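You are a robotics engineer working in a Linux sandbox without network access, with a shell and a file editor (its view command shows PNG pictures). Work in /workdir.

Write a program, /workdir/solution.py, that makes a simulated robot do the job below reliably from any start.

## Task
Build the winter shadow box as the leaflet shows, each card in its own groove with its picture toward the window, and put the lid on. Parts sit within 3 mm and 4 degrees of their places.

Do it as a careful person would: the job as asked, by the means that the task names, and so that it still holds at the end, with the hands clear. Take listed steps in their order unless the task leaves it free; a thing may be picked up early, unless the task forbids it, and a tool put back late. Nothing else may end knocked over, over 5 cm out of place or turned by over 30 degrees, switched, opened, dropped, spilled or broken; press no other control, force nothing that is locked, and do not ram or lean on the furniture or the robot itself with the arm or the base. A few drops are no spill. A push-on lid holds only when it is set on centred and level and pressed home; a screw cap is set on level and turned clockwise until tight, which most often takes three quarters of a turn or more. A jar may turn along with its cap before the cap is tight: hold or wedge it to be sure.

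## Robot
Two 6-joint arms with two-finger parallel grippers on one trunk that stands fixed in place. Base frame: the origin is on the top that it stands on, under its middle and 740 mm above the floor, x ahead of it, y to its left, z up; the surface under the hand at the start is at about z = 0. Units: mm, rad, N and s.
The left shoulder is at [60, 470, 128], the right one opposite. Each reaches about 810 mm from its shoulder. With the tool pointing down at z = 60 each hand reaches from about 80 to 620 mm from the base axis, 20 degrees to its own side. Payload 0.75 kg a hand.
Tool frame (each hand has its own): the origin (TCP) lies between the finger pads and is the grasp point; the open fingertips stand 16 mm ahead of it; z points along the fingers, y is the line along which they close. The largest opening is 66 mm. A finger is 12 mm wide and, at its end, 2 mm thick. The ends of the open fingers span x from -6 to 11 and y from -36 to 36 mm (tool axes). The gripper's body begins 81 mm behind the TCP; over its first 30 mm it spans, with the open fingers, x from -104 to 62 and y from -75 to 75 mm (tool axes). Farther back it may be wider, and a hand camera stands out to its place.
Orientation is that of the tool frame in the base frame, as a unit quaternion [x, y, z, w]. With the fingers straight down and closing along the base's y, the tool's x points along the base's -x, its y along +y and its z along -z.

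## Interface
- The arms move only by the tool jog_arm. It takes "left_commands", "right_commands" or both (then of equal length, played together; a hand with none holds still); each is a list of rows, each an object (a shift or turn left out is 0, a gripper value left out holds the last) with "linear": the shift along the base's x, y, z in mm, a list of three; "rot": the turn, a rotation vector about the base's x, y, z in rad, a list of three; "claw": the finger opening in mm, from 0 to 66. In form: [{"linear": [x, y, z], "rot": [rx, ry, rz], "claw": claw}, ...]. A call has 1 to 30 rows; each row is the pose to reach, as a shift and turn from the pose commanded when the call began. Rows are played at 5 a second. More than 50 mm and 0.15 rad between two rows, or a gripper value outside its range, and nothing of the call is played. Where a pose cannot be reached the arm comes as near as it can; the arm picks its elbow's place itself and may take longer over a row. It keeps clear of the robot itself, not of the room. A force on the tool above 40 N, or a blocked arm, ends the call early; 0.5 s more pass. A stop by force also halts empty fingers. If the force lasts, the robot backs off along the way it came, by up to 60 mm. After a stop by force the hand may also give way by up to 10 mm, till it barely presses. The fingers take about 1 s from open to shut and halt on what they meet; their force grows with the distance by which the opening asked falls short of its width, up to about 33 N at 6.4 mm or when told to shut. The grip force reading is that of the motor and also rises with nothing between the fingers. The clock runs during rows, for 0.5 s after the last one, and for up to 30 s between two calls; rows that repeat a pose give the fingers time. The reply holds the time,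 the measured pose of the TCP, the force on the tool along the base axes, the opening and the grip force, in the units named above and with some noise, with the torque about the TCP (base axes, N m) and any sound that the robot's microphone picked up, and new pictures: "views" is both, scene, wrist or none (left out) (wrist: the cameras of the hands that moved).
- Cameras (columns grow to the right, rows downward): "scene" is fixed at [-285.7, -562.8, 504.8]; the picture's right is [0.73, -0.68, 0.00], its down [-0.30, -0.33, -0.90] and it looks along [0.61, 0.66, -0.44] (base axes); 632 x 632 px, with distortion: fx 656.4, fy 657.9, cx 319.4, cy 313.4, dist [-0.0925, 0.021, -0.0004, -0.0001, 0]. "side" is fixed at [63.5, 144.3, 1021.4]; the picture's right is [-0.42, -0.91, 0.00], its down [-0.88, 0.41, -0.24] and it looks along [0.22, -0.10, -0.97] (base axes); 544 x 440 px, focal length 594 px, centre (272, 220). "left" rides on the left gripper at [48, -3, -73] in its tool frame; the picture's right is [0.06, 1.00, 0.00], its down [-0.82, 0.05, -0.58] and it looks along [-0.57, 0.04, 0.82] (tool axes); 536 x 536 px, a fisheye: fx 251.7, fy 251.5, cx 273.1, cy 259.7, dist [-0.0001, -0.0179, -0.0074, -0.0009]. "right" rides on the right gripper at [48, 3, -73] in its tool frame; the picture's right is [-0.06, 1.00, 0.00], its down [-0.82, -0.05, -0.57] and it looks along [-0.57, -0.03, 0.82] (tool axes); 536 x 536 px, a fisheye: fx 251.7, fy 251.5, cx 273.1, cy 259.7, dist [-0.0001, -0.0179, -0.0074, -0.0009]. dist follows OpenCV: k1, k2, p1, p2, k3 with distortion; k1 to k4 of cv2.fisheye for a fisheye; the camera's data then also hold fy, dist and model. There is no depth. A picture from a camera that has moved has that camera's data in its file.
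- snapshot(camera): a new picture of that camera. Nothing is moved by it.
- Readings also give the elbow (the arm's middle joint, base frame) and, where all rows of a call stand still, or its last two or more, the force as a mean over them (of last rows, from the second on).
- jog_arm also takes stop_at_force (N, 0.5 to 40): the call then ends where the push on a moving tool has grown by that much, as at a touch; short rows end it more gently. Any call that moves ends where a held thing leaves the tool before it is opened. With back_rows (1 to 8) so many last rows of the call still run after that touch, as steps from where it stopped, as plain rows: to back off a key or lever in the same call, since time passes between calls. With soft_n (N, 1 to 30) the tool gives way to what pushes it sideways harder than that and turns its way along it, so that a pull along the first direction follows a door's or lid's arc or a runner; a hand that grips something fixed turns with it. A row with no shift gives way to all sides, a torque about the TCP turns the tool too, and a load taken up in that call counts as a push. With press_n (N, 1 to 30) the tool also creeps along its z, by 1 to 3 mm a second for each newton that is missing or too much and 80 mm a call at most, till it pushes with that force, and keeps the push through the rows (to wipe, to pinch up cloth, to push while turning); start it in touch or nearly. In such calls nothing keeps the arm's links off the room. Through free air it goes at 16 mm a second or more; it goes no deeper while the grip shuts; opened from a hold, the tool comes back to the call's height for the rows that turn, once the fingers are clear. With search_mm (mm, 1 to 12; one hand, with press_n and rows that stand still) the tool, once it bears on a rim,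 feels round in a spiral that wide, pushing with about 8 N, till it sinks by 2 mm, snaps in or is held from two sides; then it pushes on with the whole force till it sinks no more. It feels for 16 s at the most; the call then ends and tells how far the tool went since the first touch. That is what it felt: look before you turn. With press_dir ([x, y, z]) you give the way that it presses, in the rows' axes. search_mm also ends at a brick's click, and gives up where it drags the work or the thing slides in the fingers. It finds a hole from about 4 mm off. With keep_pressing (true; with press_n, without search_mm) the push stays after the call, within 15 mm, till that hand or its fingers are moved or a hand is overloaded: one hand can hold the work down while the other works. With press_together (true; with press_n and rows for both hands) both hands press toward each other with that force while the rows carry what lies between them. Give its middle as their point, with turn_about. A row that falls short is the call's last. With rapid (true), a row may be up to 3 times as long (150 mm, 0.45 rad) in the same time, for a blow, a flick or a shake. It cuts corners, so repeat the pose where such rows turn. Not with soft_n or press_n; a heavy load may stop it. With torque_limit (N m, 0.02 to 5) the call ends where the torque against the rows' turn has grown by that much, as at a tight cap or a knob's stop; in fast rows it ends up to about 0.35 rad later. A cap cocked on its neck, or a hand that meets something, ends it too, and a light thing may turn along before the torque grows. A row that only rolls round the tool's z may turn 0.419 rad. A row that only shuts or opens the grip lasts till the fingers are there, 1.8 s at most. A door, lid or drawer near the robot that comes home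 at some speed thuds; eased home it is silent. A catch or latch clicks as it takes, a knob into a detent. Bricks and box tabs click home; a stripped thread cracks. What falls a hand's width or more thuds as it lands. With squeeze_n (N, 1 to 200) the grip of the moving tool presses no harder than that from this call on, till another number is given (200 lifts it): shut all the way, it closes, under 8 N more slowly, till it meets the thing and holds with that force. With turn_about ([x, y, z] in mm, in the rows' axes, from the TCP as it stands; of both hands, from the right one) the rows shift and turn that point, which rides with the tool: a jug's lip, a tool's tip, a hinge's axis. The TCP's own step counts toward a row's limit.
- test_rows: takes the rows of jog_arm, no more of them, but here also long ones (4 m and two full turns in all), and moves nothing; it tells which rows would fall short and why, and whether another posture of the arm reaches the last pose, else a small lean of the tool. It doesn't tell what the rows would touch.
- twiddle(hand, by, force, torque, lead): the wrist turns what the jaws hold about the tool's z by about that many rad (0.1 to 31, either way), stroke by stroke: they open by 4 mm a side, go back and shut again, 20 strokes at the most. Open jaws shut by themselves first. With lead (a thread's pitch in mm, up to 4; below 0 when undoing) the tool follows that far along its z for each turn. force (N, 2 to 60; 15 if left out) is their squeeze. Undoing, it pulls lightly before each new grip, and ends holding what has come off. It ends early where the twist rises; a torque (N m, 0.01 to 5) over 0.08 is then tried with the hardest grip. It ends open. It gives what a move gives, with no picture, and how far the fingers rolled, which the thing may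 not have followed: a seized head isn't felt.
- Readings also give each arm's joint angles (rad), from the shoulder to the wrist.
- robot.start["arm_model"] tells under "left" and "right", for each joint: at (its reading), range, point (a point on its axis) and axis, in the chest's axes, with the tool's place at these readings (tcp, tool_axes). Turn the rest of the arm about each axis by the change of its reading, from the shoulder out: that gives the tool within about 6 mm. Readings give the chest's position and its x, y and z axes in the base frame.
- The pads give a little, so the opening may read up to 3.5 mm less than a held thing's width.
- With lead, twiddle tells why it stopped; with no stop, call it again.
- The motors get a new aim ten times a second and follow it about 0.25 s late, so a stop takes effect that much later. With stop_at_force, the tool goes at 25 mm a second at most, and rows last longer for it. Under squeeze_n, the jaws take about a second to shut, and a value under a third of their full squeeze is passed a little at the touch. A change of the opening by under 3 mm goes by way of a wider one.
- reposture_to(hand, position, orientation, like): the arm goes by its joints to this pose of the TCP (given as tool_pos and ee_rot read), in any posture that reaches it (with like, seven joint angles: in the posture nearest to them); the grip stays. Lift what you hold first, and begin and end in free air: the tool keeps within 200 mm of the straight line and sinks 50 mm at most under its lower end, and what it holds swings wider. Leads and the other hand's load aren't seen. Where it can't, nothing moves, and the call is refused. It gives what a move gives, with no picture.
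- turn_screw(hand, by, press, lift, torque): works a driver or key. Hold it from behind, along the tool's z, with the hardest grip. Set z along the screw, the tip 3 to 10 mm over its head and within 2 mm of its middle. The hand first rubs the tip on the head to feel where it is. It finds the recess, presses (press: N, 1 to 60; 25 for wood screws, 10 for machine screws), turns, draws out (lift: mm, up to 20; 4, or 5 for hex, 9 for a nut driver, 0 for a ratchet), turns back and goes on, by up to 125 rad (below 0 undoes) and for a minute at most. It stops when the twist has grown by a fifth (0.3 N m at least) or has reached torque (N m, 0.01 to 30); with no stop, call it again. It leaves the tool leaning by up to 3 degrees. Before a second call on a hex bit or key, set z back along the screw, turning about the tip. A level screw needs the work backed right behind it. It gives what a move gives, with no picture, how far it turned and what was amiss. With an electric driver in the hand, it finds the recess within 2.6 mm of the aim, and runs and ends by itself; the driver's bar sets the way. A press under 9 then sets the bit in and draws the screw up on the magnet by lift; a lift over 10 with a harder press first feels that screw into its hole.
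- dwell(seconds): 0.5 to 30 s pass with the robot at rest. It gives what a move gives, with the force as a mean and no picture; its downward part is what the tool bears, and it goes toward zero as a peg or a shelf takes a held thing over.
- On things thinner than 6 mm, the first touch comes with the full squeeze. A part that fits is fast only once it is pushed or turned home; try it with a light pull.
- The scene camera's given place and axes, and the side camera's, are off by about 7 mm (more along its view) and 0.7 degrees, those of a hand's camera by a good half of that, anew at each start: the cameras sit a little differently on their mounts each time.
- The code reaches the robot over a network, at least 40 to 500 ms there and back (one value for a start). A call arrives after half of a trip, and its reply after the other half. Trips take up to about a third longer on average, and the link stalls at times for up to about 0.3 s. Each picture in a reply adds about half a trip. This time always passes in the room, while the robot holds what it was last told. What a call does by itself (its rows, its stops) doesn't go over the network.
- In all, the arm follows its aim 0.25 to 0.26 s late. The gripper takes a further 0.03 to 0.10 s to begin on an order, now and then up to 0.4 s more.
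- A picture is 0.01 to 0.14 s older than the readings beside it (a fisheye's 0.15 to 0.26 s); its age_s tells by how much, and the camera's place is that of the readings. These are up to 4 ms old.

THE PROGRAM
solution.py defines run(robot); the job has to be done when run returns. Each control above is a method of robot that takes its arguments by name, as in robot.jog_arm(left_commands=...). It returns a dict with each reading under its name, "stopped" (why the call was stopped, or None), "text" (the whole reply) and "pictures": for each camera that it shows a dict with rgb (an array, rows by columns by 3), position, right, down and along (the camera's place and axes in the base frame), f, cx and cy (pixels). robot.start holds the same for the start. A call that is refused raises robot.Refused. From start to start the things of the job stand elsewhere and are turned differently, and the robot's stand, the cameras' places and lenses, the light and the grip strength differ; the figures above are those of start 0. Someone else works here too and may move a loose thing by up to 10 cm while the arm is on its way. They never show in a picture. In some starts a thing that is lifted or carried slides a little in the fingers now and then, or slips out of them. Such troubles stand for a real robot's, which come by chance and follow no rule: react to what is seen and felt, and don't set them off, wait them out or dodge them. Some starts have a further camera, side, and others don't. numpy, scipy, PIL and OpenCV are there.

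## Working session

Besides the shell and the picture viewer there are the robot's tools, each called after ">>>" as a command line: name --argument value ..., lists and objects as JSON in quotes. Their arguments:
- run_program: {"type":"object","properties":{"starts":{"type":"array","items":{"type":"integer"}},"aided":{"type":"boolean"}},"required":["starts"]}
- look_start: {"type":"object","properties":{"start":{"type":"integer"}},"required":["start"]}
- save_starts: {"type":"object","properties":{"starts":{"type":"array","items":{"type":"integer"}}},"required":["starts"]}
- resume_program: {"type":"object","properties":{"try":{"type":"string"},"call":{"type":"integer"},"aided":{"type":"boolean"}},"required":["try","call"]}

Start 0 reads:
t: 0.0
left_tool_pos: [338.7, 246.2, 251.1]
left_ee_rot: [0.001, 1.0, 0.004, -0.004]
left_force: [0.2, 0.8, -1.0]
left_wrist_torque: [-0.03, -0.01, -0.01]
left_width: 66.0
left_grasp_force: 0.0
left_joint angles: [0.677, 0.003, 0.0, 1.491, 0.0, 1.66, 0.675]
left_elbow: [107.1, 432.0, 428.0]
right_tool_pos: [277.7, -83.8, 294.8]
right_ee_rot: [0.0, 1.0, -0.004, -0.002]
right_force: [0.2, -0.4, 0.4]
right_wrist_torque: [-0.01, 0.01, 0.0]
right_width: 66.0
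right_grasp_force: 0.0
right_joint angles: [1.058, 0.379, 0.0, 0.817, 0.0, 1.957, 1.058]
right_elbow: [142.0, -325.0, 385.0]
chest position: [-0.0, -0.0, 127.8]
chest axes: [[1.0, 0.0, 0.0], [0.0, 1.0, 0.0], [0.0, 0.0, 1.0]]
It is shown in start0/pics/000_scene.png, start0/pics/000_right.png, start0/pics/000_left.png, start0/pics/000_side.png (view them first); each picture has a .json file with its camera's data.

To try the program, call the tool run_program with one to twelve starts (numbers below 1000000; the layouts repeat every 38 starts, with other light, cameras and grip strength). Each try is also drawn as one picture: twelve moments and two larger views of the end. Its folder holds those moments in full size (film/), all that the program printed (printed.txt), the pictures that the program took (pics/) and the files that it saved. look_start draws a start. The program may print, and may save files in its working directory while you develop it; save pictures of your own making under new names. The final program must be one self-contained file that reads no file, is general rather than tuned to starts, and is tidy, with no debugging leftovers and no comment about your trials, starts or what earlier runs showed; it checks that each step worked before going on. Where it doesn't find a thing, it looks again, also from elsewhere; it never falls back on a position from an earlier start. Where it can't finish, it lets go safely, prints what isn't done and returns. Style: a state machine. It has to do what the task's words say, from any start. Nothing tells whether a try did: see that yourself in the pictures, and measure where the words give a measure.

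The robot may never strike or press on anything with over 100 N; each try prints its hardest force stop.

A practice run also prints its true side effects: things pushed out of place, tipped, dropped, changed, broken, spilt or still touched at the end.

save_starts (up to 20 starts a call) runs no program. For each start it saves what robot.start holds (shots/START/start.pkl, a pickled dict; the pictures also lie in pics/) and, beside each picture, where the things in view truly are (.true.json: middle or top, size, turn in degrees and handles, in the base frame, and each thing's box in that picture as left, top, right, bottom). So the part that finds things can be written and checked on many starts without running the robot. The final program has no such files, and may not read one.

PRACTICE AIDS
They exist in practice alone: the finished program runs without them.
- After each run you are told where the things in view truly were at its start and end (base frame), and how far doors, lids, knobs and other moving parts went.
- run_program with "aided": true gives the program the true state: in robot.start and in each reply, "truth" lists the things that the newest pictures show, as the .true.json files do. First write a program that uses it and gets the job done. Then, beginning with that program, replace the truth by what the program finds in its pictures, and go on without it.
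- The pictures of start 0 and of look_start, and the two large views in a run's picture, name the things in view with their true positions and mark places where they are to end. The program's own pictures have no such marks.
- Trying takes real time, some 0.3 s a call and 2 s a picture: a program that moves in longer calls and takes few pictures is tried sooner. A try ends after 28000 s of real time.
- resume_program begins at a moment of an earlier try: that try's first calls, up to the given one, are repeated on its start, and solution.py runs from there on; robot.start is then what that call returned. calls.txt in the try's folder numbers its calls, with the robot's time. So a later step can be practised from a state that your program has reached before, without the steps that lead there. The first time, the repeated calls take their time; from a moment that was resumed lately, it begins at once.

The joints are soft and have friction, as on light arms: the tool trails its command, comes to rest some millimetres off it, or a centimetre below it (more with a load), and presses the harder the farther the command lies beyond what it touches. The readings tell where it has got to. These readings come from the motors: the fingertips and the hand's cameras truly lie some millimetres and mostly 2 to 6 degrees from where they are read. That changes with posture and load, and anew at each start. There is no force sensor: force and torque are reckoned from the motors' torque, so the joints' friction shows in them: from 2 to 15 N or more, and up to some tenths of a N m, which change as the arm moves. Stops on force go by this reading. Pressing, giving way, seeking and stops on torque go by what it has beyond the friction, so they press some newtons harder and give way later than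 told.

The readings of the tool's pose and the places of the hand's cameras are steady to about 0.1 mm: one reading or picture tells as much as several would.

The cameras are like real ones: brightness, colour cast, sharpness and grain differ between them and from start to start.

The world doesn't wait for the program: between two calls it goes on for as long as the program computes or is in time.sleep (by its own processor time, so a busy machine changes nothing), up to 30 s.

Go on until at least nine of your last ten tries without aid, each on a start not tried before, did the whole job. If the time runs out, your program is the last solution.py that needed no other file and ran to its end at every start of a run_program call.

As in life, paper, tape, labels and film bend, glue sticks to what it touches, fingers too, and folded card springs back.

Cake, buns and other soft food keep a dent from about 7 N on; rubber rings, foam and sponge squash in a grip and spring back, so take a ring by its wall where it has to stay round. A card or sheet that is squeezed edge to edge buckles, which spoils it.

```bash
cd /workdir; ls -laR . | head -50; for f in start0/pics/*.json; do echo $f; cat $f; echo; done; nproc; free -g; python3 -c "import cv2, scipy, numpy; print(cv2.__version__, scipy.__version__, numpy.__version__)"
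```

```text
.:
total 16
drwxr-xr-x  4 agent agent 4096 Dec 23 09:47 .
drwxr-xr-x 22 root  root  4096 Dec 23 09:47 ..
drwxr-xr-x  2 agent agent 4096 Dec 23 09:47 pics
drwxr-xr-x  3 agent agent 4096 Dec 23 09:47 start0

./pics:
total 8
drwxr-xr-x 2 agent agent 4096 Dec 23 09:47 .
drwxr-xr-x 4 agent agent 4096 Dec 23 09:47 ..

./start0:
total 12
drwxr-xr-x 3 agent agent 4096 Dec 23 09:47 .
drwxr-xr-x 4 agent agent 4096 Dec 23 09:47 ..
drwxr-xr-x 2 agent agent 4096 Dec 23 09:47 pics

./start0/pics:
total 1668
drwxr-xr-x 2 agent agent   4096 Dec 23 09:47 .
drwxr-xr-x 3 agent agent   4096 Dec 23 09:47 ..
-rw-r--r-- 1 agent agent    271 Jan  1  1970 000_left.json
-rw-r--r-- 1 agent agent 348627 Jan  1  1970 000_left.png
-rw-r--r-- 1 agent agent    276 Jan  1  1970 000_right.json
-rw-r--r-- 1 agent agent 356230 Jan  1  1970 000_right.png
-rw-r--r-- 1 agent agent    273 Jan  1  1970 000_scene.json
-rw-r--r-- 1 agent agent 557460 Jan  1  1970 000_scene.png
-rw-r--r-- 1 agent agent    196 Jan  1  1970 000_side.json
-rw-r--r-- 1 agent agent 412953 Jan  1  1970 000_side.png
start0/pics/000_left.json
{"position": [291.7, 242.0, 324.7], "right": [-0.0591, 0.9982, 0.0077], "down": [0.8208, 0.0443, 0.5695], "along": [0.5681, 0.04, -0.822], "f": 251.7, "cx": 273.1, "cy": 259.7, "fy": 251.5, "dist": [-0.0001, -0.0179, -0.0074, -0.0009], "model": "fisheye", "age_s": 0.169}
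start0/pics/000_right.json
{"position": [229.9, -80.2, 367.9], "right": [0.0595, 0.9982, -0.0099], "down": [0.8184, -0.0431, 0.5731], "along": [0.5715, -0.0421, -0.8195], "f": 251.7, "cx": 273.1, "cy": 259.7, "fy": 251.5, "dist": [-0.0001, -0.0179, -0.0074, -0.0009], "model": "fisheye", "age_s": 0.181}
start0/pics/000_scene.json
{"position": [-285.7, -562.8, 504.8], "right": [0.7331, -0.6802, 0.0], "down": [-0.302, -0.3255, -0.896], "along": [0.6094, 0.6569, -0.444], "f": 656.4, "cx": 319.4, "cy": 313.4, "fy": 657.9, "dist": [-0.0925, 0.021, -0.0004, -0.0001, 0], "model": "radial", "age_s": 0.119}
start0/pics/000_side.json
{"position": [63.5, 144.3, 1021.4], "right": [-0.4249, -0.9052, 0.0], "down": [-0.8791, 0.4127, -0.2384], "along": [0.2158, -0.1013, -0.9712], "f": 594.4, "cx": 272.0, "cy": 220.0, "age_s": 0.112}
2
               total        used        free      shared  buff/cache   available
Mem:               3           0           3           0           0           3
Swap:              0           0           0
4.12.0 1.16.1 2.3.5
```

View /workdir/start0/pics/000_scene.png

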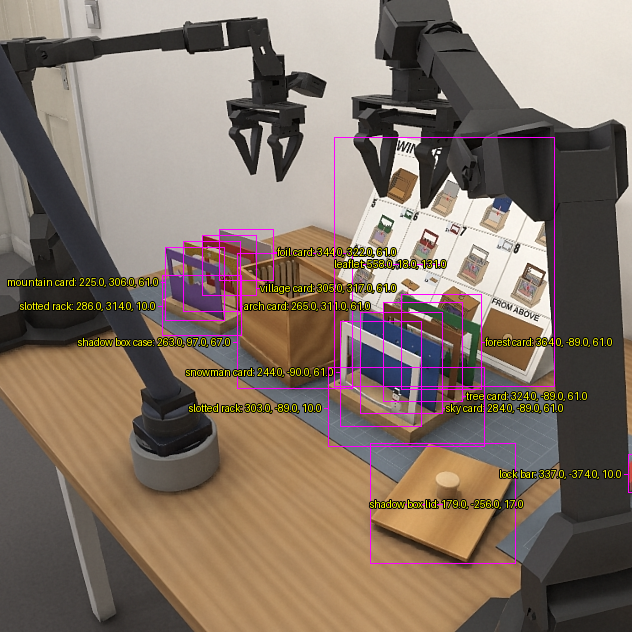

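View /workdir/start0/pics/000_side.png

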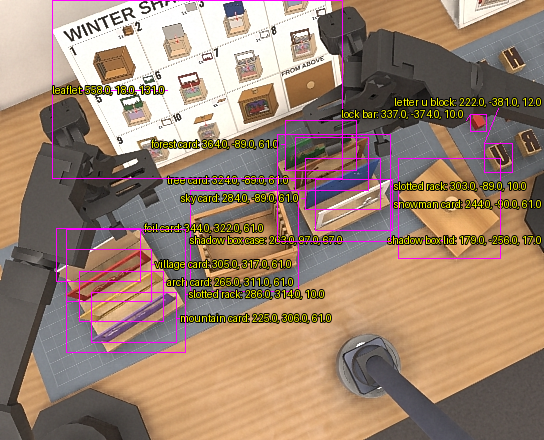

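View /workdir/start0/pics/000_left.png

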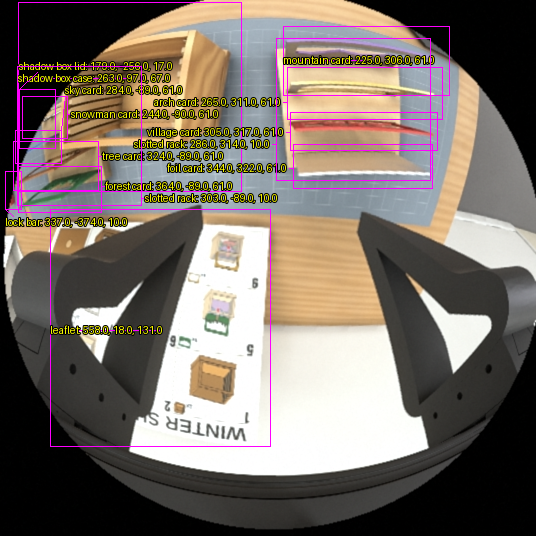

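View /workdir/start0/pics/000_right.png

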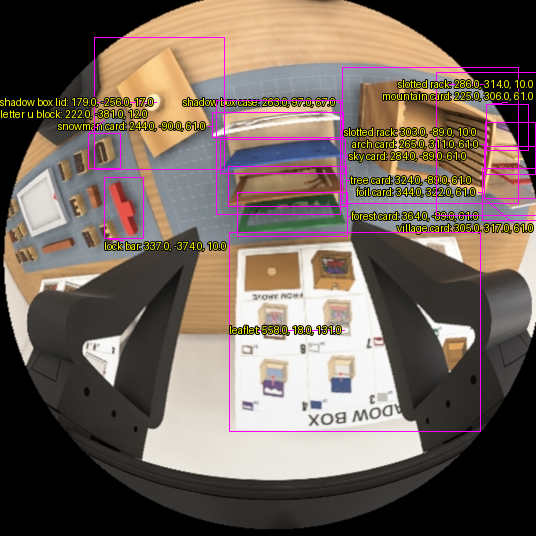

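>>> save_starts --starts '[0,1,2,3,4,5,6,7,8,9,10,11,12,13,14,15,16,17,18,19]'

```text
shots/0: start.pkl, pics/000_scene.true.json, pics/000_right.true.json, pics/000_left.true.json, pics/000_side.true.json
shots/1: start.pkl, pics/000_scene.true.json, pics/000_right.true.json, pics/000_left.true.json, pics/000_side.true.json
shots/2: start.pkl, pics/000_scene.true.json, pics/000_right.true.json, pics/000_left.true.json, pics/000_side.true.json
shots/3: start.pkl, pics/000_scene.true.json, pics/000_right.true.json, pics/000_left.true.json, pics/000_side.true.json
shots/4: start.pkl, pics/000_scene.true.json, pics/000_right.true.json, pics/000_left.true.json, pics/000_side.true.json
shots/5: start.pkl, pics/000_scene.true.json, pics/000_right.true.json, pics/000_left.true.json, pics/000_side.true.json
shots/6: start.pkl, pics/000_scene.true.json, pics/000_right.true.json, pics/000_left.true.json, pics/000_side.true.json
shots/7: start.pkl, pics/000_scene.true.json, pics/000_right.true.json, pics/000_left.true.json, pics/000_side.true.json
shots/8: start.pkl, pics/000_scene.true.json, pics/000_right.true.json, pics/000_left.true.json, pics/000_side.true.json
shots/9: start.pkl, pics/000_scene.true.json, pics/000_right.true.json, pics/000_left.true.json, pics/000_side.true.json
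shots/10: start.pkl, pics/000_scene.true.json, pics/000_right.true.json, pics/000_left.true.json, pics/000_side.true.json
shots/11: start.pkl, pics/000_scene.true.json, pics/000_right.true.json, pics/000_left.true.json, pics/000_side.true.json
shots/12: start.pkl, pics/000_scene.true.json, pics/000_right.true.json, pics/000_left.true.json, pics/000_side.true.json
shots/13: start.pkl, pics/000_scene.true.json, pics/000_right.true.json, pics/000_left.true.json, pics/000_side.true.json
shots/14: start.pkl, pics/000_scene.true.json, pics/000_right.true.json, pics/000_left.true.json, pics/000_side.true.json
shots/15: start.pkl, pics/000_scene.true.json, pics/000_right.true.json, pics/000_left.true.json, pics/000_side.true.json
shots/16: start.pkl, pics/000_scene.true.json, pics/000_right.true.json, pics/000_left.true.json, pics/000_side.true.json
shots/17: start.pkl, pics/000_scene.true.json, pics/000_right.true.json, pics/000_left.true.json, pics/000_side.true.json
shots/18: start.pkl, pics/000_scene.true.json, pics/000_right.true.json, pics/000_left.true.json, pics/000_side.true.json
shots/19: start.pkl, pics/000_scene.true.json, pics/000_right.true.json, pics/000_left.true.json, pics/000_side.true.json
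```

```bash
cd /workdir; ls shots/0 shots/0/pics; cat shots/0/pics/000_scene.true.json; echo; python3 -c "
import pickle
d=pickle.load(open('shots/0/start.pkl','rb'))
for k,v in d.items():
    if k=='pictures':
        for c,p in v.items(): print(c,{a:(b.shape if hasattr(b,'shape') else b) for a,b in p.items()})
    else: print(k,':',v)
"
```

```text
shots/0:
pics
start.pkl

shots/0/pics:
000_left.json
000_left.png
000_left.true.json
000_right.json
000_right.png
000_right.true.json
000_scene.json
000_scene.png
000_scene.true.json
000_side.json
000_side.png
000_side.true.json
{"time_s": 0.0, "things": [{"name": "shadow box case", "centre": [263.0, 97.0, 67.0], "size": [148.0, 106.0, 134.0], "yaw": 82.0, "tilt": 0, "foot_top_z": [0.0, 134.0], "box": [237, 253, 352, 388]}, {"name": "foil card", "centre": [344.0, 322.0, 61.0], "size": [130.0, 2.0, 105.0], "yaw": -82.0, "tilt": 2, "foot_top_z": [8.0, 113.0], "box": [219, 229, 273, 280]}, {"name": "sky card", "centre": [284.0, -89.0, 61.0], "size": [130.0, 2.0, 105.0], "yaw": -90.0, "tilt": 2, "foot_top_z": [8.0, 113.0], "box": [360, 312, 442, 413]}, {"name": "mountain card", "centre": [225.0, 306.0, 61.0], "size": [130.0, 2.0, 105.0], "yaw": -82.0, "tilt": 2, "foot_top_z": [8.0, 113.0], "box": [165, 247, 224, 320]}, {"name": "forest card", "centre": [364.0, -89.0, 61.0], "size": [130.0, 2.0, 105.0], "yaw": -90.0, "tilt": 2, "foot_top_z": [8.0, 113.0], "box": [401, 294, 481, 389]}, {"name": "village card", "centre": [305.0, 317.0, 61.0], "size": [130.0, 2.0, 105.0], "yaw": -82.0, "tilt": 2, "foot_top_z": [8.0, 113.0], "box": [202, 235, 256, 295]}, {"name": "snowman card", "centre": [244.0, -90.0, 61.0], "size": [130.0, 2.0, 105.0], "yaw": -90.0, "tilt": 2, "foot_top_z": [8.0, 113.0], "box": [340, 321, 421, 426]}, {"name": "tree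 card", "centre": [324.0, -89.0, 61.0], "size": [130.0, 2.0, 105.0], "yaw": -90.0, "tilt": 2, "foot_top_z": [8.0, 113.0], "box": [383, 302, 462, 401]}, {"name": "arch card", "centre": [265.0, 311.0, 61.0], "size": [130.0, 2.0, 105.0], "yaw": -82.0, "tilt": 2, "foot_top_z": [8.0, 113.0], "box": [183, 241, 240, 311]}, {"name": "shadow box lid", "centre": [179.0, -256.0, 17.0], "size": [148.0, 106.0, 34.0], "yaw": 16.0, "tilt": 0, "foot_top_z": [0.0, 34.0], "box": [370, 443, 515, 563]}, {"name": "slotted rack", "centre": [286.0, 314.0, 10.0], "size": [146.0, 152.0, 20.0], "yaw": -82.0, "tilt": 0, "foot_top_z": [0.0, 20.0], "box": [162, 275, 241, 335]}, {"name": "slotted rack", "centre": [303.0, -89.0, 10.0], "size": [146.0, 152.0, 20.0], "yaw": -90.0, "tilt": 0, "foot_top_z": [0.0, 20.0], "box": [328, 367, 484, 446]}, {"name": "leaflet", "centre": [558.0, 18.0, 131.0], "size": [420.0, 193.0, 265.0], "yaw": -92.0, "tilt": 0, "foot_top_z": [-2.0, 263.0], "box": [334, 137, 554, 386]}, {"name": "lock bar", "centre": [337.0, -374.0, 10.0], "size": [32.0, 103.0, 20.0], "yaw": -90.0, "tilt": 0, "foot_top_z": [0.0, 20.0], "box": [628, 454, 646, 492]}, {"name": "letter u block", "centre": [222.0, -381.0, 12.0], "size": [26.0, 42.0, 23.0], "yaw": -93.0, "tilt": 0, "foot_top_z": [0.0, 23.0]}]}
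stopped : None
text : t: 0.0
left_tool_pos: [338.7, 246.2, 251.1]
left_ee_rot: [0.001, 1.0, 0.004, -0.004]
left_force: [0.2, 0.8, -1.0]
left_wrist_torque: [-0.03, -0.01, -0.01]
left_width: 66.0
left_grasp_force: 0.0
left_joint angles: [0.677, 0.003, 0.0, 1.491, 0.0, 1.66, 0.675]
left_elbow: [107.1, 432.0, 428.0]
right_tool_pos: [277.7, -83.8, 294.8]
right_ee_rot: [0.0, 1.0, -0.004, -0.002]
right_force: [0.2, -0.4, 0.4]
right_wrist_torque: [-0.01, 0.01, 0.0]
right_width: 66.0
right_grasp_force: 0.0
right_joint angles: [1.058, 0.379, 0.0, 0.817, 0.0, 1.957, 1.058]
right_elbow: [142.0, -325.0, 385.0]
chest position: [-0.0, -0.0, 127.8]
chest axes: [[1.0, 0.0, 0.0], [0.0, 1.0, 0.0], [0.0, 0.0, 1.0]]
t : 0.0
left_tool_pos : [338.7, 246.2, 251.1]
left_ee_rot : [0.001, 1.0, 0.004, -0.004]
left_force : [0.2, 0.8, -1.0]
left_wrist_torque : [-0.03, -0.01, -0.01]
left_width : 66.0
left_grasp_force : 0.0
left_joint angles : [0.677, 0.003, 0.0, 1.491, 0.0, 1.66, 0.675]
left_elbow : [107.1, 432.0, 428.0]
right_tool_pos : [277.7, -83.8, 294.8]
right_ee_rot : [0.0, 1.0, -0.004, -0.002]
right_force : [0.2, -0.4, 0.4]
right_wrist_torque : [-0.01, 0.01, 0.0]
right_width : 66.0
right_grasp_force : 0.0
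right_joint angles : [1.058, 0.379, 0.0, 0.817, 0.0, 1.957, 1.058]
right_elbow : [142.0, -325.0, 385.0]
chest position : [-0.0, -0.0, 127.8]
chest axes : [[1.0, 0.0, 0.0], [0.0, 1.0, 0.0], [0.0, 0.0, 1.0]]
scene {'position': (3,), 'right': (3,), 'down': (3,), 'along': (3,), 'f': 656.4, 'cx': 319.4, 'cy': 313.4, 'fy': 657.9, 'dist': (5,), 'model': 'radial', 'age_s': 0.119, 'rgb': (632, 632, 3)}
right {'position': (3,), 'right': (3,), 'down': (3,), 'along': (3,), 'f': 251.7, 'cx': 273.1, 'cy': 259.7, 'fy': 251.5, 'dist': (4,), 'model': 'fisheye', 'age_s': 0.181, 'rgb': (536, 536, 3)}
left {'position': (3,), 'right': (3,), 'down': (3,), 'along': (3,), 'f': 251.7, 'cx': 273.1, 'cy': 259.7, 'fy': 251.5, 'dist': (4,), 'model': 'fisheye', 'age_s': 0.169, 'rgb': (536, 536, 3)}
side {'position': (3,), 'right': (3,), 'down': (3,), 'along': (3,), 'f': 594.4, 'cx': 272.0, 'cy': 220.0, 'age_s': 0.112, 'rgb': (440, 544, 3)}
arm_model : {'left': {'at': [0.67701, 0.00349, 0.0, 1.49086, -0.00017, 1.65894, 0.67509], 'range': [[-3.05433, 3.05433], [-1.81514, 1.22173], [0.0, 0.0], [0.03491, 3.10669], [-3.05433, 3.05433], [-1.8326, 2.19911], [-3.05433, 3.05433]], 'point': [[60.0, 470.0, -48.0], [60.0, 470.0, 0.0], [60.0, 470.0, 0.0], [107.2, 432.0, 299.8], [262.7, 307.1, 315.1], [340.4, 244.7, 322.7], [339.5, 245.5, 218.0]], 'axis': [[0.0, 0.0, -1.0], [0.6264, 0.7795, 0.0], [0.0, 0.0, 0.0], [0.6264, 0.7795, 0.0], [-0.7772, 0.6246, -0.0764], [0.6264, 0.7795, 0.0002], [0.009, -0.0076, 0.9999]], 'slides': [False, False, False, False, False, False, False], 'tcp': [338.7, 246.2, 123.0], 'tool_axes': [[-1.0, 0.001, 0.0082], [0.0011, 1.0, 0.0075], [-0.0082, 0.0076, -0.9999]]}, 'right': {'at': [1.05784, 0.37909, 0.0, 0.81594, -0.00017, 1.95651, 1.05715], 'range': [[-3.05433, 3.05433], [-1.81514, 1.22173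], [0.0, 0.0], [0.03491, 3.10669], [-3.05433, 3.05433], [-1.8326, 2.19911], [-3.05433, 3.05433]], 'point': [[60.0, -470.0, -48.0], [60.0, -470.0, 0.0], [60.0, -470.0, 0.0], [141.6, -325.1, 256.7], [233.0, -163.0, 330.1], [278.6, -81.9, 366.8], [278.1, -82.8, 262.0]], 'axis': [[0.0, 0.0, 1.0], [-0.8713, 0.4908, 0.0], [0.0, 0.0, 0.0], [-0.8713, 0.4908, 0.0], [0.4566, 0.8105, 0.3669], [-0.8712, 0.4909, -0.0002], [-0.0048, -0.0089, -0.9999]], 'slides': [False, False, False, False, False, False, False], 'tcp': [277.7, -83.7, 167.0], 'tool_axes': [[-1.0, 0.0003, 0.004], [0.0002, 1.0, -0.0089], [-0.004, -0.0089, -1.0]]}}
```

>>> save_starts --starts '[20,21,22,23,24,25,26,27,28,29,30,31,32,33,34,35,36,37]'

```text
shots/20: start.pkl, pics/000_scene.true.json, pics/000_right.true.json, pics/000_left.true.json, pics/000_side.true.json
shots/21: start.pkl, pics/000_scene.true.json, pics/000_right.true.json, pics/000_left.true.json, pics/000_side.true.json
shots/22: start.pkl, pics/000_scene.true.json, pics/000_right.true.json, pics/000_left.true.json, pics/000_side.true.json
shots/23: start.pkl, pics/000_scene.true.json, pics/000_right.true.json, pics/000_left.true.json, pics/000_side.true.json
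shots/24: start.pkl, pics/000_scene.true.json, pics/000_right.true.json, pics/000_left.true.json, pics/000_side.true.json
shots/25: start.pkl, pics/000_scene.true.json, pics/000_right.true.json, pics/000_left.true.json, pics/000_side.true.json
shots/26: start.pkl, pics/000_scene.true.json, pics/000_right.true.json, pics/000_left.true.json, pics/000_side.true.json
shots/27: start.pkl, pics/000_scene.true.json, pics/000_right.true.json, pics/000_left.true.json, pics/000_side.true.json
shots/28: start.pkl, pics/000_scene.true.json, pics/000_right.true.json, pics/000_left.true.json, pics/000_side.true.json
shots/29: start.pkl, pics/000_scene.true.json, pics/000_right.true.json, pics/000_left.true.json, pics/000_side.true.json
shots/30: start.pkl, pics/000_scene.true.json, pics/000_right.true.json, pics/000_left.true.json, pics/000_side.true.json
shots/31: start.pkl, pics/000_scene.true.json, pics/000_right.true.json, pics/000_left.true.json, pics/000_side.true.json
shots/32: start.pkl, pics/000_scene.true.json, pics/000_right.true.json, pics/000_left.true.json, pics/000_side.true.json
shots/33: start.pkl, pics/000_scene.true.json, pics/000_right.true.json, pics/000_left.true.json, pics/000_side.true.json
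shots/34: start.pkl, pics/000_scene.true.json, pics/000_right.true.json, pics/000_left.true.json, pics/000_side.true.json
shots/35: start.pkl, pics/000_scene.true.json, pics/000_right.true.json, pics/000_left.true.json, pics/000_side.true.json
shots/36: start.pkl, pics/000_scene.true.json, pics/000_right.true.json, pics/000_left.true.json, pics/000_side.true.json
shots/37: start.pkl, pics/000_scene.true.json, pics/000_right.true.json, pics/000_left.true.json, pics/000_side.true.json
```

```bash
cd /workdir; mkdir -p tools v; cat > tools/summ.py <<'E'
import json,glob,pickle,os
for s in range(38):
    th={}
    for f in glob.glob(f'shots/{s}/pics/*.true.json'):
        for t in json.load(open(f))['things']:
            th[(t['name'],tuple(t['centre']))]=t
    d=pickle.load(open(f'shots/{s}/start.pkl','rb'))
    print('==',s,[k for k in ('scene','side','left','right') if k in d], 'L',d['left_tool_pos'],'R',d['right_tool_pos'], 'scene',d['scene']['position'].round().tolist(), d['scene']['rgb'].shape, d['left']['rgb'].shape, d['chest position'])
    for k,t in sorted(th.items(),key=lambda kv:(('card' in kv[0][0]),kv[0][1][1]>0 if 'card' in kv[0][0] else 0,kv[0][1][0] if 'card' in kv[0][0] else kv[0][0])):
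        print('    ',t['name'],t['centre'],t['size'] if 'card' not in t['name'] else '',t['yaw'],t['tilt'])
E
python3 tools/summ.py > v/summ.txt; head -120 v/summ.txt; grep == v/summ.txt
```

```text
Traceback (most recent call last):
  File "/workdir/tools/summ.py", line 8, in <module>
    print('==',s,[k for k in ('scene','side','left','right') if k in d], 'L',d['left_tool_pos'],'R',d['right_tool_pos'], 'scene',d['scene']['position'].round().tolist(), d['scene']['rgb'].shape, d['left']['rgb'].shape, d['chest position'])
                                                                                                                                 ~^^^^^^^^^
KeyError: 'scene'
```

```bash
cd /workdir; sed -i "s/^    print('==',s/    d.update(d['pictures']);print('==',s/" tools/summ.py; python3 tools/summ.py > v/summ.txt; head -120 v/summ.txt; grep == v/summ.txt
```

```text
== 0 ['scene', 'side', 'left', 'right'] L [338.7, 246.2, 251.1] R [277.7, -83.8, 294.8] scene [-286.0, -563.0, 505.0] (632, 632, 3) (536, 536, 3) [-0.0, -0.0, 127.8]
     leaflet [558.0, 18.0, 131.0] [420.0, 193.0, 265.0] -92.0 0
     letter u block [222.0, -381.0, 12.0] [26.0, 42.0, 23.0] -93.0 0
     lock bar [337.0, -374.0, 10.0] [32.0, 103.0, 20.0] -90.0 0
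     shadow box case [263.0, 97.0, 67.0] [148.0, 106.0, 134.0] 82.0 0
     shadow box lid [179.0, -256.0, 17.0] [148.0, 106.0, 34.0] 16.0 0
     slotted rack [286.0, 314.0, 10.0] [146.0, 152.0, 20.0] -82.0 0
     slotted rack [303.0, -89.0, 10.0] [146.0, 152.0, 20.0] -90.0 0
     snowman card [244.0, -90.0, 61.0]  -90.0 2
     sky card [284.0, -89.0, 61.0]  -90.0 2
     tree card [324.0, -89.0, 61.0]  -90.0 2
     forest card [364.0, -89.0, 61.0]  -90.0 2
     mountain card [225.0, 306.0, 61.0]  -82.0 2
     arch card [265.0, 311.0, 61.0]  -82.0 2
     village card [305.0, 317.0, 61.0]  -82.0 2
     foil card [344.0, 322.0, 61.0]  -82.0 2
== 1 ['scene', 'side', 'left', 'right'] L [311.7, 169.7, 299.3] R [343.9, -85.4, 249.1] scene [-252.0, -660.0, 546.0] (632, 632, 3) (536, 536, 3) [-0.1, 0.1, 128.0]
     leaflet [565.0, 126.0, 131.0] [420.0, 193.0, 265.0] -86.0 0
     letter e block [376.0, -442.0, 12.0] [23.0, 42.0, 23.0] -87.0 0
     letter u block [222.0, -381.0, 12.0] [26.0, 42.0, 23.0] -93.0 0
     lock bar [337.0, -374.0, 10.0] [32.0, 103.0, 20.0] -90.0 0
     shadow box case [293.0, 112.0, 67.0] [148.0, 106.0, 134.0] 172.0 0
     shadow box lid [338.0, -264.0, 17.0] [148.0, 106.0, 34.0] 90.0 0
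     slotted rack [228.0, -76.0, 10.0] [146.0, 152.0, 20.0] -96.0 0
     slotted rack [174.0, 284.0, 10.0] [146.0, 152.0, 20.0] -80.0 0
     snowman card [170.0, -70.0, 61.0]  -96.0 2
     sky card [210.0, -74.0, 61.0]  -96.0 2
     tree card [250.0, -78.0, 61.0]  -96.0 2
     forest card [289.0, -82.0, 61.0]  -96.0 2
     mountain card [113.0, 273.0, 61.0]  -80.0 2
     arch card [153.0, 280.0, 61.0]  -80.0 2
     village card [192.0, 287.0, 61.0]  -80.0 2
     foil card [232.0, 294.0, 61.0]  -80.0 2
== 2 ['scene', 'side', 'left', 'right'] L [350.2, 229.1, 249.3] R [350.0, -58.1, 248.2] scene [90.0, -818.0, 424.0] (632, 632, 3) (536, 536, 3) [0.1, -0.1, 127.9]
     leaflet [555.0, 26.0, 131.0] [420.0, 193.0, 265.0] -93.0 0
     letter e block [376.0, -442.0, 12.0] [23.0, 42.0, 23.0] -87.0 0
     letter u block [222.0, -381.0, 12.0] [26.0, 42.0, 23.0] -93.0 0
     lock bar [337.0, -374.0, 10.0] [32.0, 103.0, 20.0] -90.0 0
     shadow box case [254.0, 87.0, 67.0] [148.0, 106.0, 134.0] -87.0 0
     shadow box lid [350.0, -259.0, 17.0] [148.0, 106.0, 34.0] -8.0 0
     slotted rack [282.0, -87.0, 10.0] [146.0, 152.0, 20.0] -90.0 0
     slotted rack [325.0, 315.0, 10.0] [146.0, 152.0, 20.0] -120.0 0
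     snowman card [224.0, -87.0, 61.0]  -90.0 2
     sky card [263.0, -87.0, 61.0]  -90.0 2
     tree card [304.0, -87.0, 61.0]  -90.0 2
     forest card [343.0, -87.0, 61.0]  -90.0 2
     mountain card [271.0, 346.0, 61.0]  -120.0 2
     arch card [306.0, 326.0, 61.0]  -120.0 2
     village card [340.0, 306.0, 61.0]  -120.0 2
     foil card [375.0, 285.0, 61.0]  -120.0 2
== 3 ['scene', 'side', 'left', 'right'] L [310.8, 279.6, 295.4] R [288.3, -31.1, 248.8] scene [-10.0, 1177.0, 630.0] (632, 632, 3) (536, 536, 3) [-0.0, 0.0, 128.0]
     leaflet [626.0, 70.0, 131.0] [420.0, 193.0, 265.0] -90.0 0
     letter r block [272.0, -393.0, 12.0] [26.0, 42.0, 23.0] -97.0 0
     letter u block [272.0, -331.0, 12.0] [26.0, 42.0, 23.0] -93.0 0
     lock bar [387.0, -324.0, 10.0] [32.0, 103.0, 20.0] -90.0 0
     shadow box case [399.0, 145.0, 67.0] [148.0, 106.0, 134.0] 21.0 0
     shadow box lid [335.0, -210.0, 17.0] [148.0, 106.0, 34.0] -105.0 0
     slotted rack [291.0, -26.0, 10.0] [146.0, 152.0, 20.0] -90.0 0
     slotted rack [237.0, 346.0, 10.0] [146.0, 152.0, 20.0] -105.0 0
     snowman card [232.0, -27.0, 61.0]  -90.0 2
     sky card [272.0, -26.0, 61.0]  -90.0 2
     tree card [312.0, -26.0, 61.0]  -90.0 2
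     forest card [352.0, -26.0, 61.0]  -90.0 2
     mountain card [178.0, 362.0, 61.0]  -105.0 2
     arch card [216.0, 351.0, 61.0]  -105.0 2
     village card [255.0, 341.0, 61.0]  -105.0 2
     foil card [294.0, 331.0, 61.0]  -105.0 2
== 4 ['scene', 'side', 'left', 'right'] L [285.8, 210.0, 311.1] R [348.6, -64.7, 247.8] scene [286.0, 879.0, 504.0] (632, 632, 3) (536, 536, 3) [-0.0, 0.0, 128.1]
     leaflet [559.0, 91.0, 131.0] [420.0, 193.0, 265.0] -89.0 0
     letter e block [376.0, -442.0, 12.0] [23.0, 42.0, 23.0] -87.0 0
     letter u block [222.0, -381.0, 12.0] [26.0, 42.0, 23.0] -93.0 0
     lock bar [337.0, -374.0, 10.0] [32.0, 103.0, 20.0] -90.0 0
     shadow box case [219.0, 98.0, 67.0] [148.0, 106.0, 134.0] -93.0 0
     shadow box lid [334.0, -257.0, 17.0] [148.0, 106.0, 34.0] 166.0 0
     slotted rack [281.0, -83.0, 10.0] [146.0, 152.0, 20.0] -87.0 0
     slotted rack [296.0, 317.0, 10.0] [146.0, 152.0, 20.0] -120.0 0
     snowman card [223.0, -86.0, 61.0]  -87.0 2
     sky card [263.0, -84.0, 61.0]  -87.0 2
     tree card [303.0, -82.0, 61.0]  -87.0 2
     forest card [342.0, -79.0, 61.0]  -87.0 2
     mountain card [243.0, 348.0, 61.0]  -120.0 2
     arch card [277.0, 328.0, 61.0]  -120.0 2
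     village card [312.0, 308.0, 61.0]  -120.0 2
     foil card [347.0, 288.0, 61.0]  -120.0 2
== 5 ['scene', 'side', 'left', 'right'] L [379.8, 264.7, 250.9] R [340.4, -98.8, 249.8] scene [-272.0, -497.0, 498.0] (632, 632, 3) (536, 536, 3) [-0.1, -0.0, 128.1]
     leaflet [556.0, 9.0, 131.0] [420.0, 193.0, 265.0] -93.0 0
     letter e block [376.0, -442.0, 12.0] [23.0, 42.0, 23.0] -87.0 0
     letter u block [222.0, -381.0, 12.0] [26.0, 42.0, 23.0] -93.0 0
     lock bar [337.0, -374.0, 10.0] [32.0, 103.0, 20.0] -90.0 0
     shadow box case [215.0, 97.0, 67.0] [148.0, 106.0, 134.0] 24.0 0
     shadow box lid [81.0, -142.0, 15.0] [148.0, 106.0, 34.0] 160.0 0
     slotted rack [282.0, -78.0, 10.0] [146.0, 152.0, 20.0] -85.0 0
     slotted rack [204.0, 315.0, 10.0] [146.0, 152.0, 20.0] -113.0 0
     snowman card [224.0, -83.0, 61.0]  -85.0 2
     sky card [264.0, -80.0, 61.0]  -85.0 2
     tree card [304.0, -76.0, 61.0]  -85.0 2
     forest card [343.0, -72.0, 61.0]  -85.0 2
     mountain card [147.0, 339.0, 61.0]  -113.0 2
     arch card [184.0, 324.0, 61.0]  -113.0 2
     village card [221.0, 308.0, 61.0]  -113.0 2
     foil card [258.0, 292.0, 61.0]  -113.0 2
== 6 ['scene', 'side', 'left', 'right'] L [356.2, 465.4, 308.9] R [300.4, -470.0, 325.8] scene [514.0, -858.0, 459.0] (632, 632, 3) (536, 536, 3) [0.1, 0.1, 128.0]
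     letter e block [351.0, -450.0, 12.0] [23.0, 42.0, 23.0] -92.0 0
     letter h block [427.0, -451.0, 12.0] [26.0, 42.0, 23.0] -91.0 0
     letter i block [270.0, -454.0, 12.0] [14.0, 42.0, 23.0] -90.0 0
     letter r block [272.0, -393.0, 12.0] [26.0, 42.0, 23.0] -97.0 0
     shadow box case [393.0, 146.0, 67.0] [148.0, 106.0, 134.0] -95.0 0
     shadow box lid [216.0, -111.0, 17.0] [148.0, 106.0, 34.0] 13.0 2
     slotted rack [308.0, 356.0, 10.0] [146.0, 152.0, 20.0] -81.0 0
     spacing block [347.0, -393.0, 9.0] [15.0, 42.0, 18.0] -95.0 0
     snowman card [153.0, 86.0, 59.0]  -101.0 4
     sky card [192.0, 78.0, 60.0]  -101.0 4
     tree card [231.0, 70.0, 61.0]  -101.0 4
     mountain card [247.0, 346.0, 61.0]  -81.0 2
     forest card [271.0, 62.0, 62.0]  -101.0 4
     arch card [286.0, 353.0, 61.0]  -81.0 2
     village card [326.0, 359.0, 61.0]  -81.0 2
     foil card [365.0, 365.0, 61.0]  -81.0 2
== 7 ['scene', 'side', 'left', 'right'] L [286.1, 305.9, 341.8] R [300.8, -470.2, 326.3] scene [-358.0, 585.0, 525.0] (632, 632, 3) (536, 536, 3) [-0.1, 0.1, 128.0]
     letter e block [351.0, -450.0, 12.0] [23.0, 42.0, 23.0] -92.0 0
== 0 ['scene', 'side', 'left', 'right'] L [338.7, 246.2, 251.1] R [277.7, -83.8, 294.8] scene [-286.0, -563.0, 505.0] (632, 632, 3) (536, 536, 3) [-0.0, -0.0, 127.8]
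== 1 ['scene', 'side', 'left', 'right'] L [311.7, 169.7, 299.3] R [343.9, -85.4, 249.1] scene [-252.0, -660.0, 546.0] (632, 632, 3) (536, 536, 3) [-0.1, 0.1, 128.0]
== 2 ['scene', 'side', 'left', 'right'] L [350.2, 229.1, 249.3] R [350.0, -58.1, 248.2] scene [90.0, -818.0, 424.0] (632, 632, 3) (536, 536, 3) [0.1, -0.1, 127.9]
== 3 ['scene', 'side', 'left', 'right'] L [310.8, 279.6, 295.4] R [288.3, -31.1, 248.8] scene [-10.0, 1177.0, 630.0] (632, 632, 3) (536, 536, 3) [-0.0, 0.0, 128.0]
== 4 ['scene', 'side', 'left', 'right'] L [285.8, 210.0, 311.1] R [348.6, -64.7, 247.8] scene [286.0, 879.0, 504.0] (632, 632, 3) (536, 536, 3) [-0.0, 0.0, 128.1]
== 5 ['scene', 'side', 'left', 'right'] L [379.8, 264.7, 250.9] R [340.4, -98.8, 249.8] scene [-272.0, -497.0, 498.0] (632, 632, 3) (536, 536, 3) [-0.1, -0.0, 128.1]
== 6 ['scene', 'side', 'left', 'right'] L [356.2, 465.4, 308.9] R [300.4, -470.0, 325.8] scene [514.0, -858.0, 459.0] (632, 632, 3) (536, 536, 3) [0.1, 0.1, 128.0]
== 7 ['scene', 'side', 'left', 'right'] L [286.1, 305.9, 341.8] R [300.8, -470.2, 326.3] scene [-358.0, 585.0, 525.0] (632, 632, 3) (536, 536, 3) [-0.1, 0.1, 128.0]
== 8 ['scene', 'side', 'left', 'right'] L [300.5, 187.5, 250.9] R [344.3, -83.7, 248.9] scene [-278.0, 1109.0, 514.0] (632, 632, 3) (536, 536, 3) [0.1, -0.1, 128.1]
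== 9 ['scene', 'side', 'left', 'right'] L [304.2, 182.2, 250.1] R [334.6, -115.0, 249.1] scene [-168.0, -628.0, 522.0] (632, 632, 3) (536, 536, 3) [-0.1, 0.1, 128.1]
== 10 ['scene', 'side', 'left', 'right'] L [265.6, 324.0, 370.2] R [289.3, -22.3, 248.7] scene [247.0, -874.0, 376.0] (632, 632, 3) (536, 536, 3) [0.1, 0.0, 128.2]
== 11 ['scene', 'side', 'left', 'right'] L [306.7, 177.3, 250.8] R [345.9, -78.7, 249.0] scene [202.0, -787.0, 435.0] (632, 632, 3) (536, 536, 3) [-0.1, 0.0, 128.1]
== 12 ['scene', 'side', 'left', 'right'] L [280.1, 217.1, 318.5] R [288.5, -27.1, 249.6] scene [561.0, -975.0, 656.0] (632, 632, 3) (536, 536, 3) [-0.0, 0.2, 128.0]
== 13 ['scene', 'side', 'left', 'right'] L [349.4, 230.8, 250.6] R [285.3, -53.6, 280.1] scene [66.0, 900.0, 508.0] (632, 632, 3) (536, 536, 3) [0.0, -0.0, 127.9]
== 14 ['scene', 'side', 'left', 'right'] L [345.7, 236.5, 251.3] R [289.4, -22.3, 248.8] scene [21.0, 1258.0, 377.0] (632, 632, 3) (536, 536, 3) [0.0, -0.2, 127.7]
== 15 ['scene', 'side', 'left', 'right'] L [276.9, 221.0, 306.4] R [351.6, -50.4, 250.9] scene [-678.0, 789.0, 668.0] (632, 632, 3) (536, 536, 3) [0.1, 0.1, 127.9]
== 16 ['scene', 'side', 'left', 'right'] L [374.4, 401.0, 291.4] R [396.5, -469.5, 286.9] scene [-67.0, 964.0, 383.0] (632, 632, 3) (536, 536, 3) [0.1, 0.1, 127.9]
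== 17 ['scene', 'side', 'left', 'right'] L [274.5, 224.6, 321.4] R [300.7, -470.1, 326.7] scene [128.0, 800.0, 519.0] (632, 632, 3) (536, 536, 3) [-0.1, -0.0, 128.0]
== 18 ['scene', 'side', 'left', 'right'] L [283.3, 212.6, 287.5] R [285.3, -53.8, 282.4] scene [308.0, -750.0, 536.0] (632, 632, 3) (536, 536, 3) [-0.1, 0.2, 128.0]
== 19 ['scene', 'side', 'left', 'right'] L [269.9, 230.1, 337.9] R [300.4, -470.3, 326.3] scene [-596.0, -887.0, 680.0] (632, 632, 3) (536, 536, 3) [-0.0, -0.0, 127.9]
== 20 ['scene', 'side', 'left', 'right'] L [272.7, 226.9, 314.3] R [347.2, -71.9, 249.1] scene [-174.0, -736.0, 567.0] (632, 632, 3) (536, 536, 3) [-0.0, -0.2, 127.9]
== 21 ['scene', 'side', 'left', 'right'] L [324.5, 264.3, 251.0] R [288.6, -32.1, 248.3] scene [-390.0, -624.0, 370.0] (632, 632, 3) (536, 536, 3) [-0.2, 0.1, 127.9]
== 22 ['scene', 'side', 'left', 'right'] L [301.4, 186.9, 250.7] R [345.1, -80.7, 248.7] scene [463.0, 858.0, 545.0] (632, 632, 3) (536, 536, 3) [-0.2, -0.2, 128.1]
== 23 ['scene', 'side', 'left', 'right'] L [210.9, 200.0, 282.9] R [290.0, -14.5, 248.7] scene [-9.0, 924.0, 538.0] (632, 632, 3) (536, 536, 3) [0.0, 0.1, 128.1]
== 24 ['scene', 'side', 'left', 'right'] L [301.8, 186.7, 303.8] R [336.3, -111.8, 249.9] scene [-445.0, 568.0, 490.0] (632, 632, 3) (536, 536, 3) [-0.2, 0.1, 128.0]
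== 25 ['scene', 'side', 'left', 'right'] L [313.4, 277.5, 291.4] R [289.3, -23.5, 249.3] scene [-231.0, 1536.0, 754.0] (632, 632, 3) (536, 536, 3) [-0.1, -0.1, 127.8]
== 26 ['scene', 'side', 'left', 'right'] L [294.2, 335.3, 329.7] R [300.4, -470.1, 326.0] scene [-310.0, -652.0, 550.0] (632, 632, 3) (536, 536, 3) [-0.0, 0.0, 128.1]
== 27 ['scene', 'side', 'left', 'right'] L [317.4, 157.9, 250.8] R [341.1, -95.5, 249.2] scene [54.0, 797.0, 525.0] (632, 632, 3) (536, 536, 3) [0.0, -0.0, 127.8]
== 28 ['scene', 'side', 'left', 'right'] L [393.8, 389.6, 274.1] R [396.4, -470.6, 269.4] scene [103.0, 913.0, 395.0] (632, 632, 3) (536, 536, 3) [-0.1, -0.0, 127.9]
== 29 ['scene', 'side', 'left', 'right'] L [301.5, 186.6, 251.6] R [337.1, -108.9, 249.4] scene [-349.0, -581.0, 505.0] (632, 632, 3) (536, 536, 3) [-0.0, 0.1, 128.0]
== 30 ['scene', 'side', 'left', 'right'] L [299.9, 189.5, 283.4] R [334.2, -117.1, 248.8] scene [-329.0, -538.0, 517.0] (632, 632, 3) (536, 536, 3) [-0.1, -0.0, 128.0]
== 31 ['scene', 'side', 'left', 'right'] L [260.3, 128.4, 297.3] R [285.2, -53.1, 285.4] scene [-341.0, -846.0, 651.0] (632, 632, 3) (536, 536, 3) [0.2, -0.2, 128.1]
== 32 ['scene', 'side', 'left', 'right'] L [316.7, 159.0, 274.0] R [284.8, -55.8, 277.3] scene [82.0, -794.0, 351.0] (632, 632, 3) (536, 536, 3) [-0.0, -0.0, 128.3]
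== 33 ['scene', 'side', 'left', 'right'] L [340.6, 243.3, 251.1] R [396.2, -470.2, 246.3] scene [-442.0, 573.0, 399.0] (632, 632, 3) (536, 536, 3) [-0.1, 0.1, 128.0]
== 34 ['scene', 'side', 'left', 'right'] L [305.6, 179.0, 251.7] R [338.5, -104.9, 248.9] scene [-149.0, -680.0, 385.0] (632, 632, 3) (536, 536, 3) [-0.0, 0.0, 128.0]
== 35 ['scene', 'side', 'left', 'right'] L [370.7, 408.5, 251.9] R [395.8, -469.5, 247.9] scene [-361.0, -694.0, 502.0] (632, 632, 3) (536, 536, 3) [-0.0, 0.2, 128.0]
== 36 ['scene', 'side', 'left', 'right'] L [302.6, 185.6, 276.5] R [340.9, -96.4, 249.4] scene [33.0, 783.0, 416.0] (632, 632, 3) (536, 536, 3) [0.0, 0.0, 128.0]
== 37 ['scene', 'side', 'left', 'right'] L [336.8, 248.9, 251.1] R [348.2, -68.5, 249.4] scene [78.0, 915.0, 440.0] (632, 632, 3) (536, 536, 3) [0.0, 0.0, 128.1]
```

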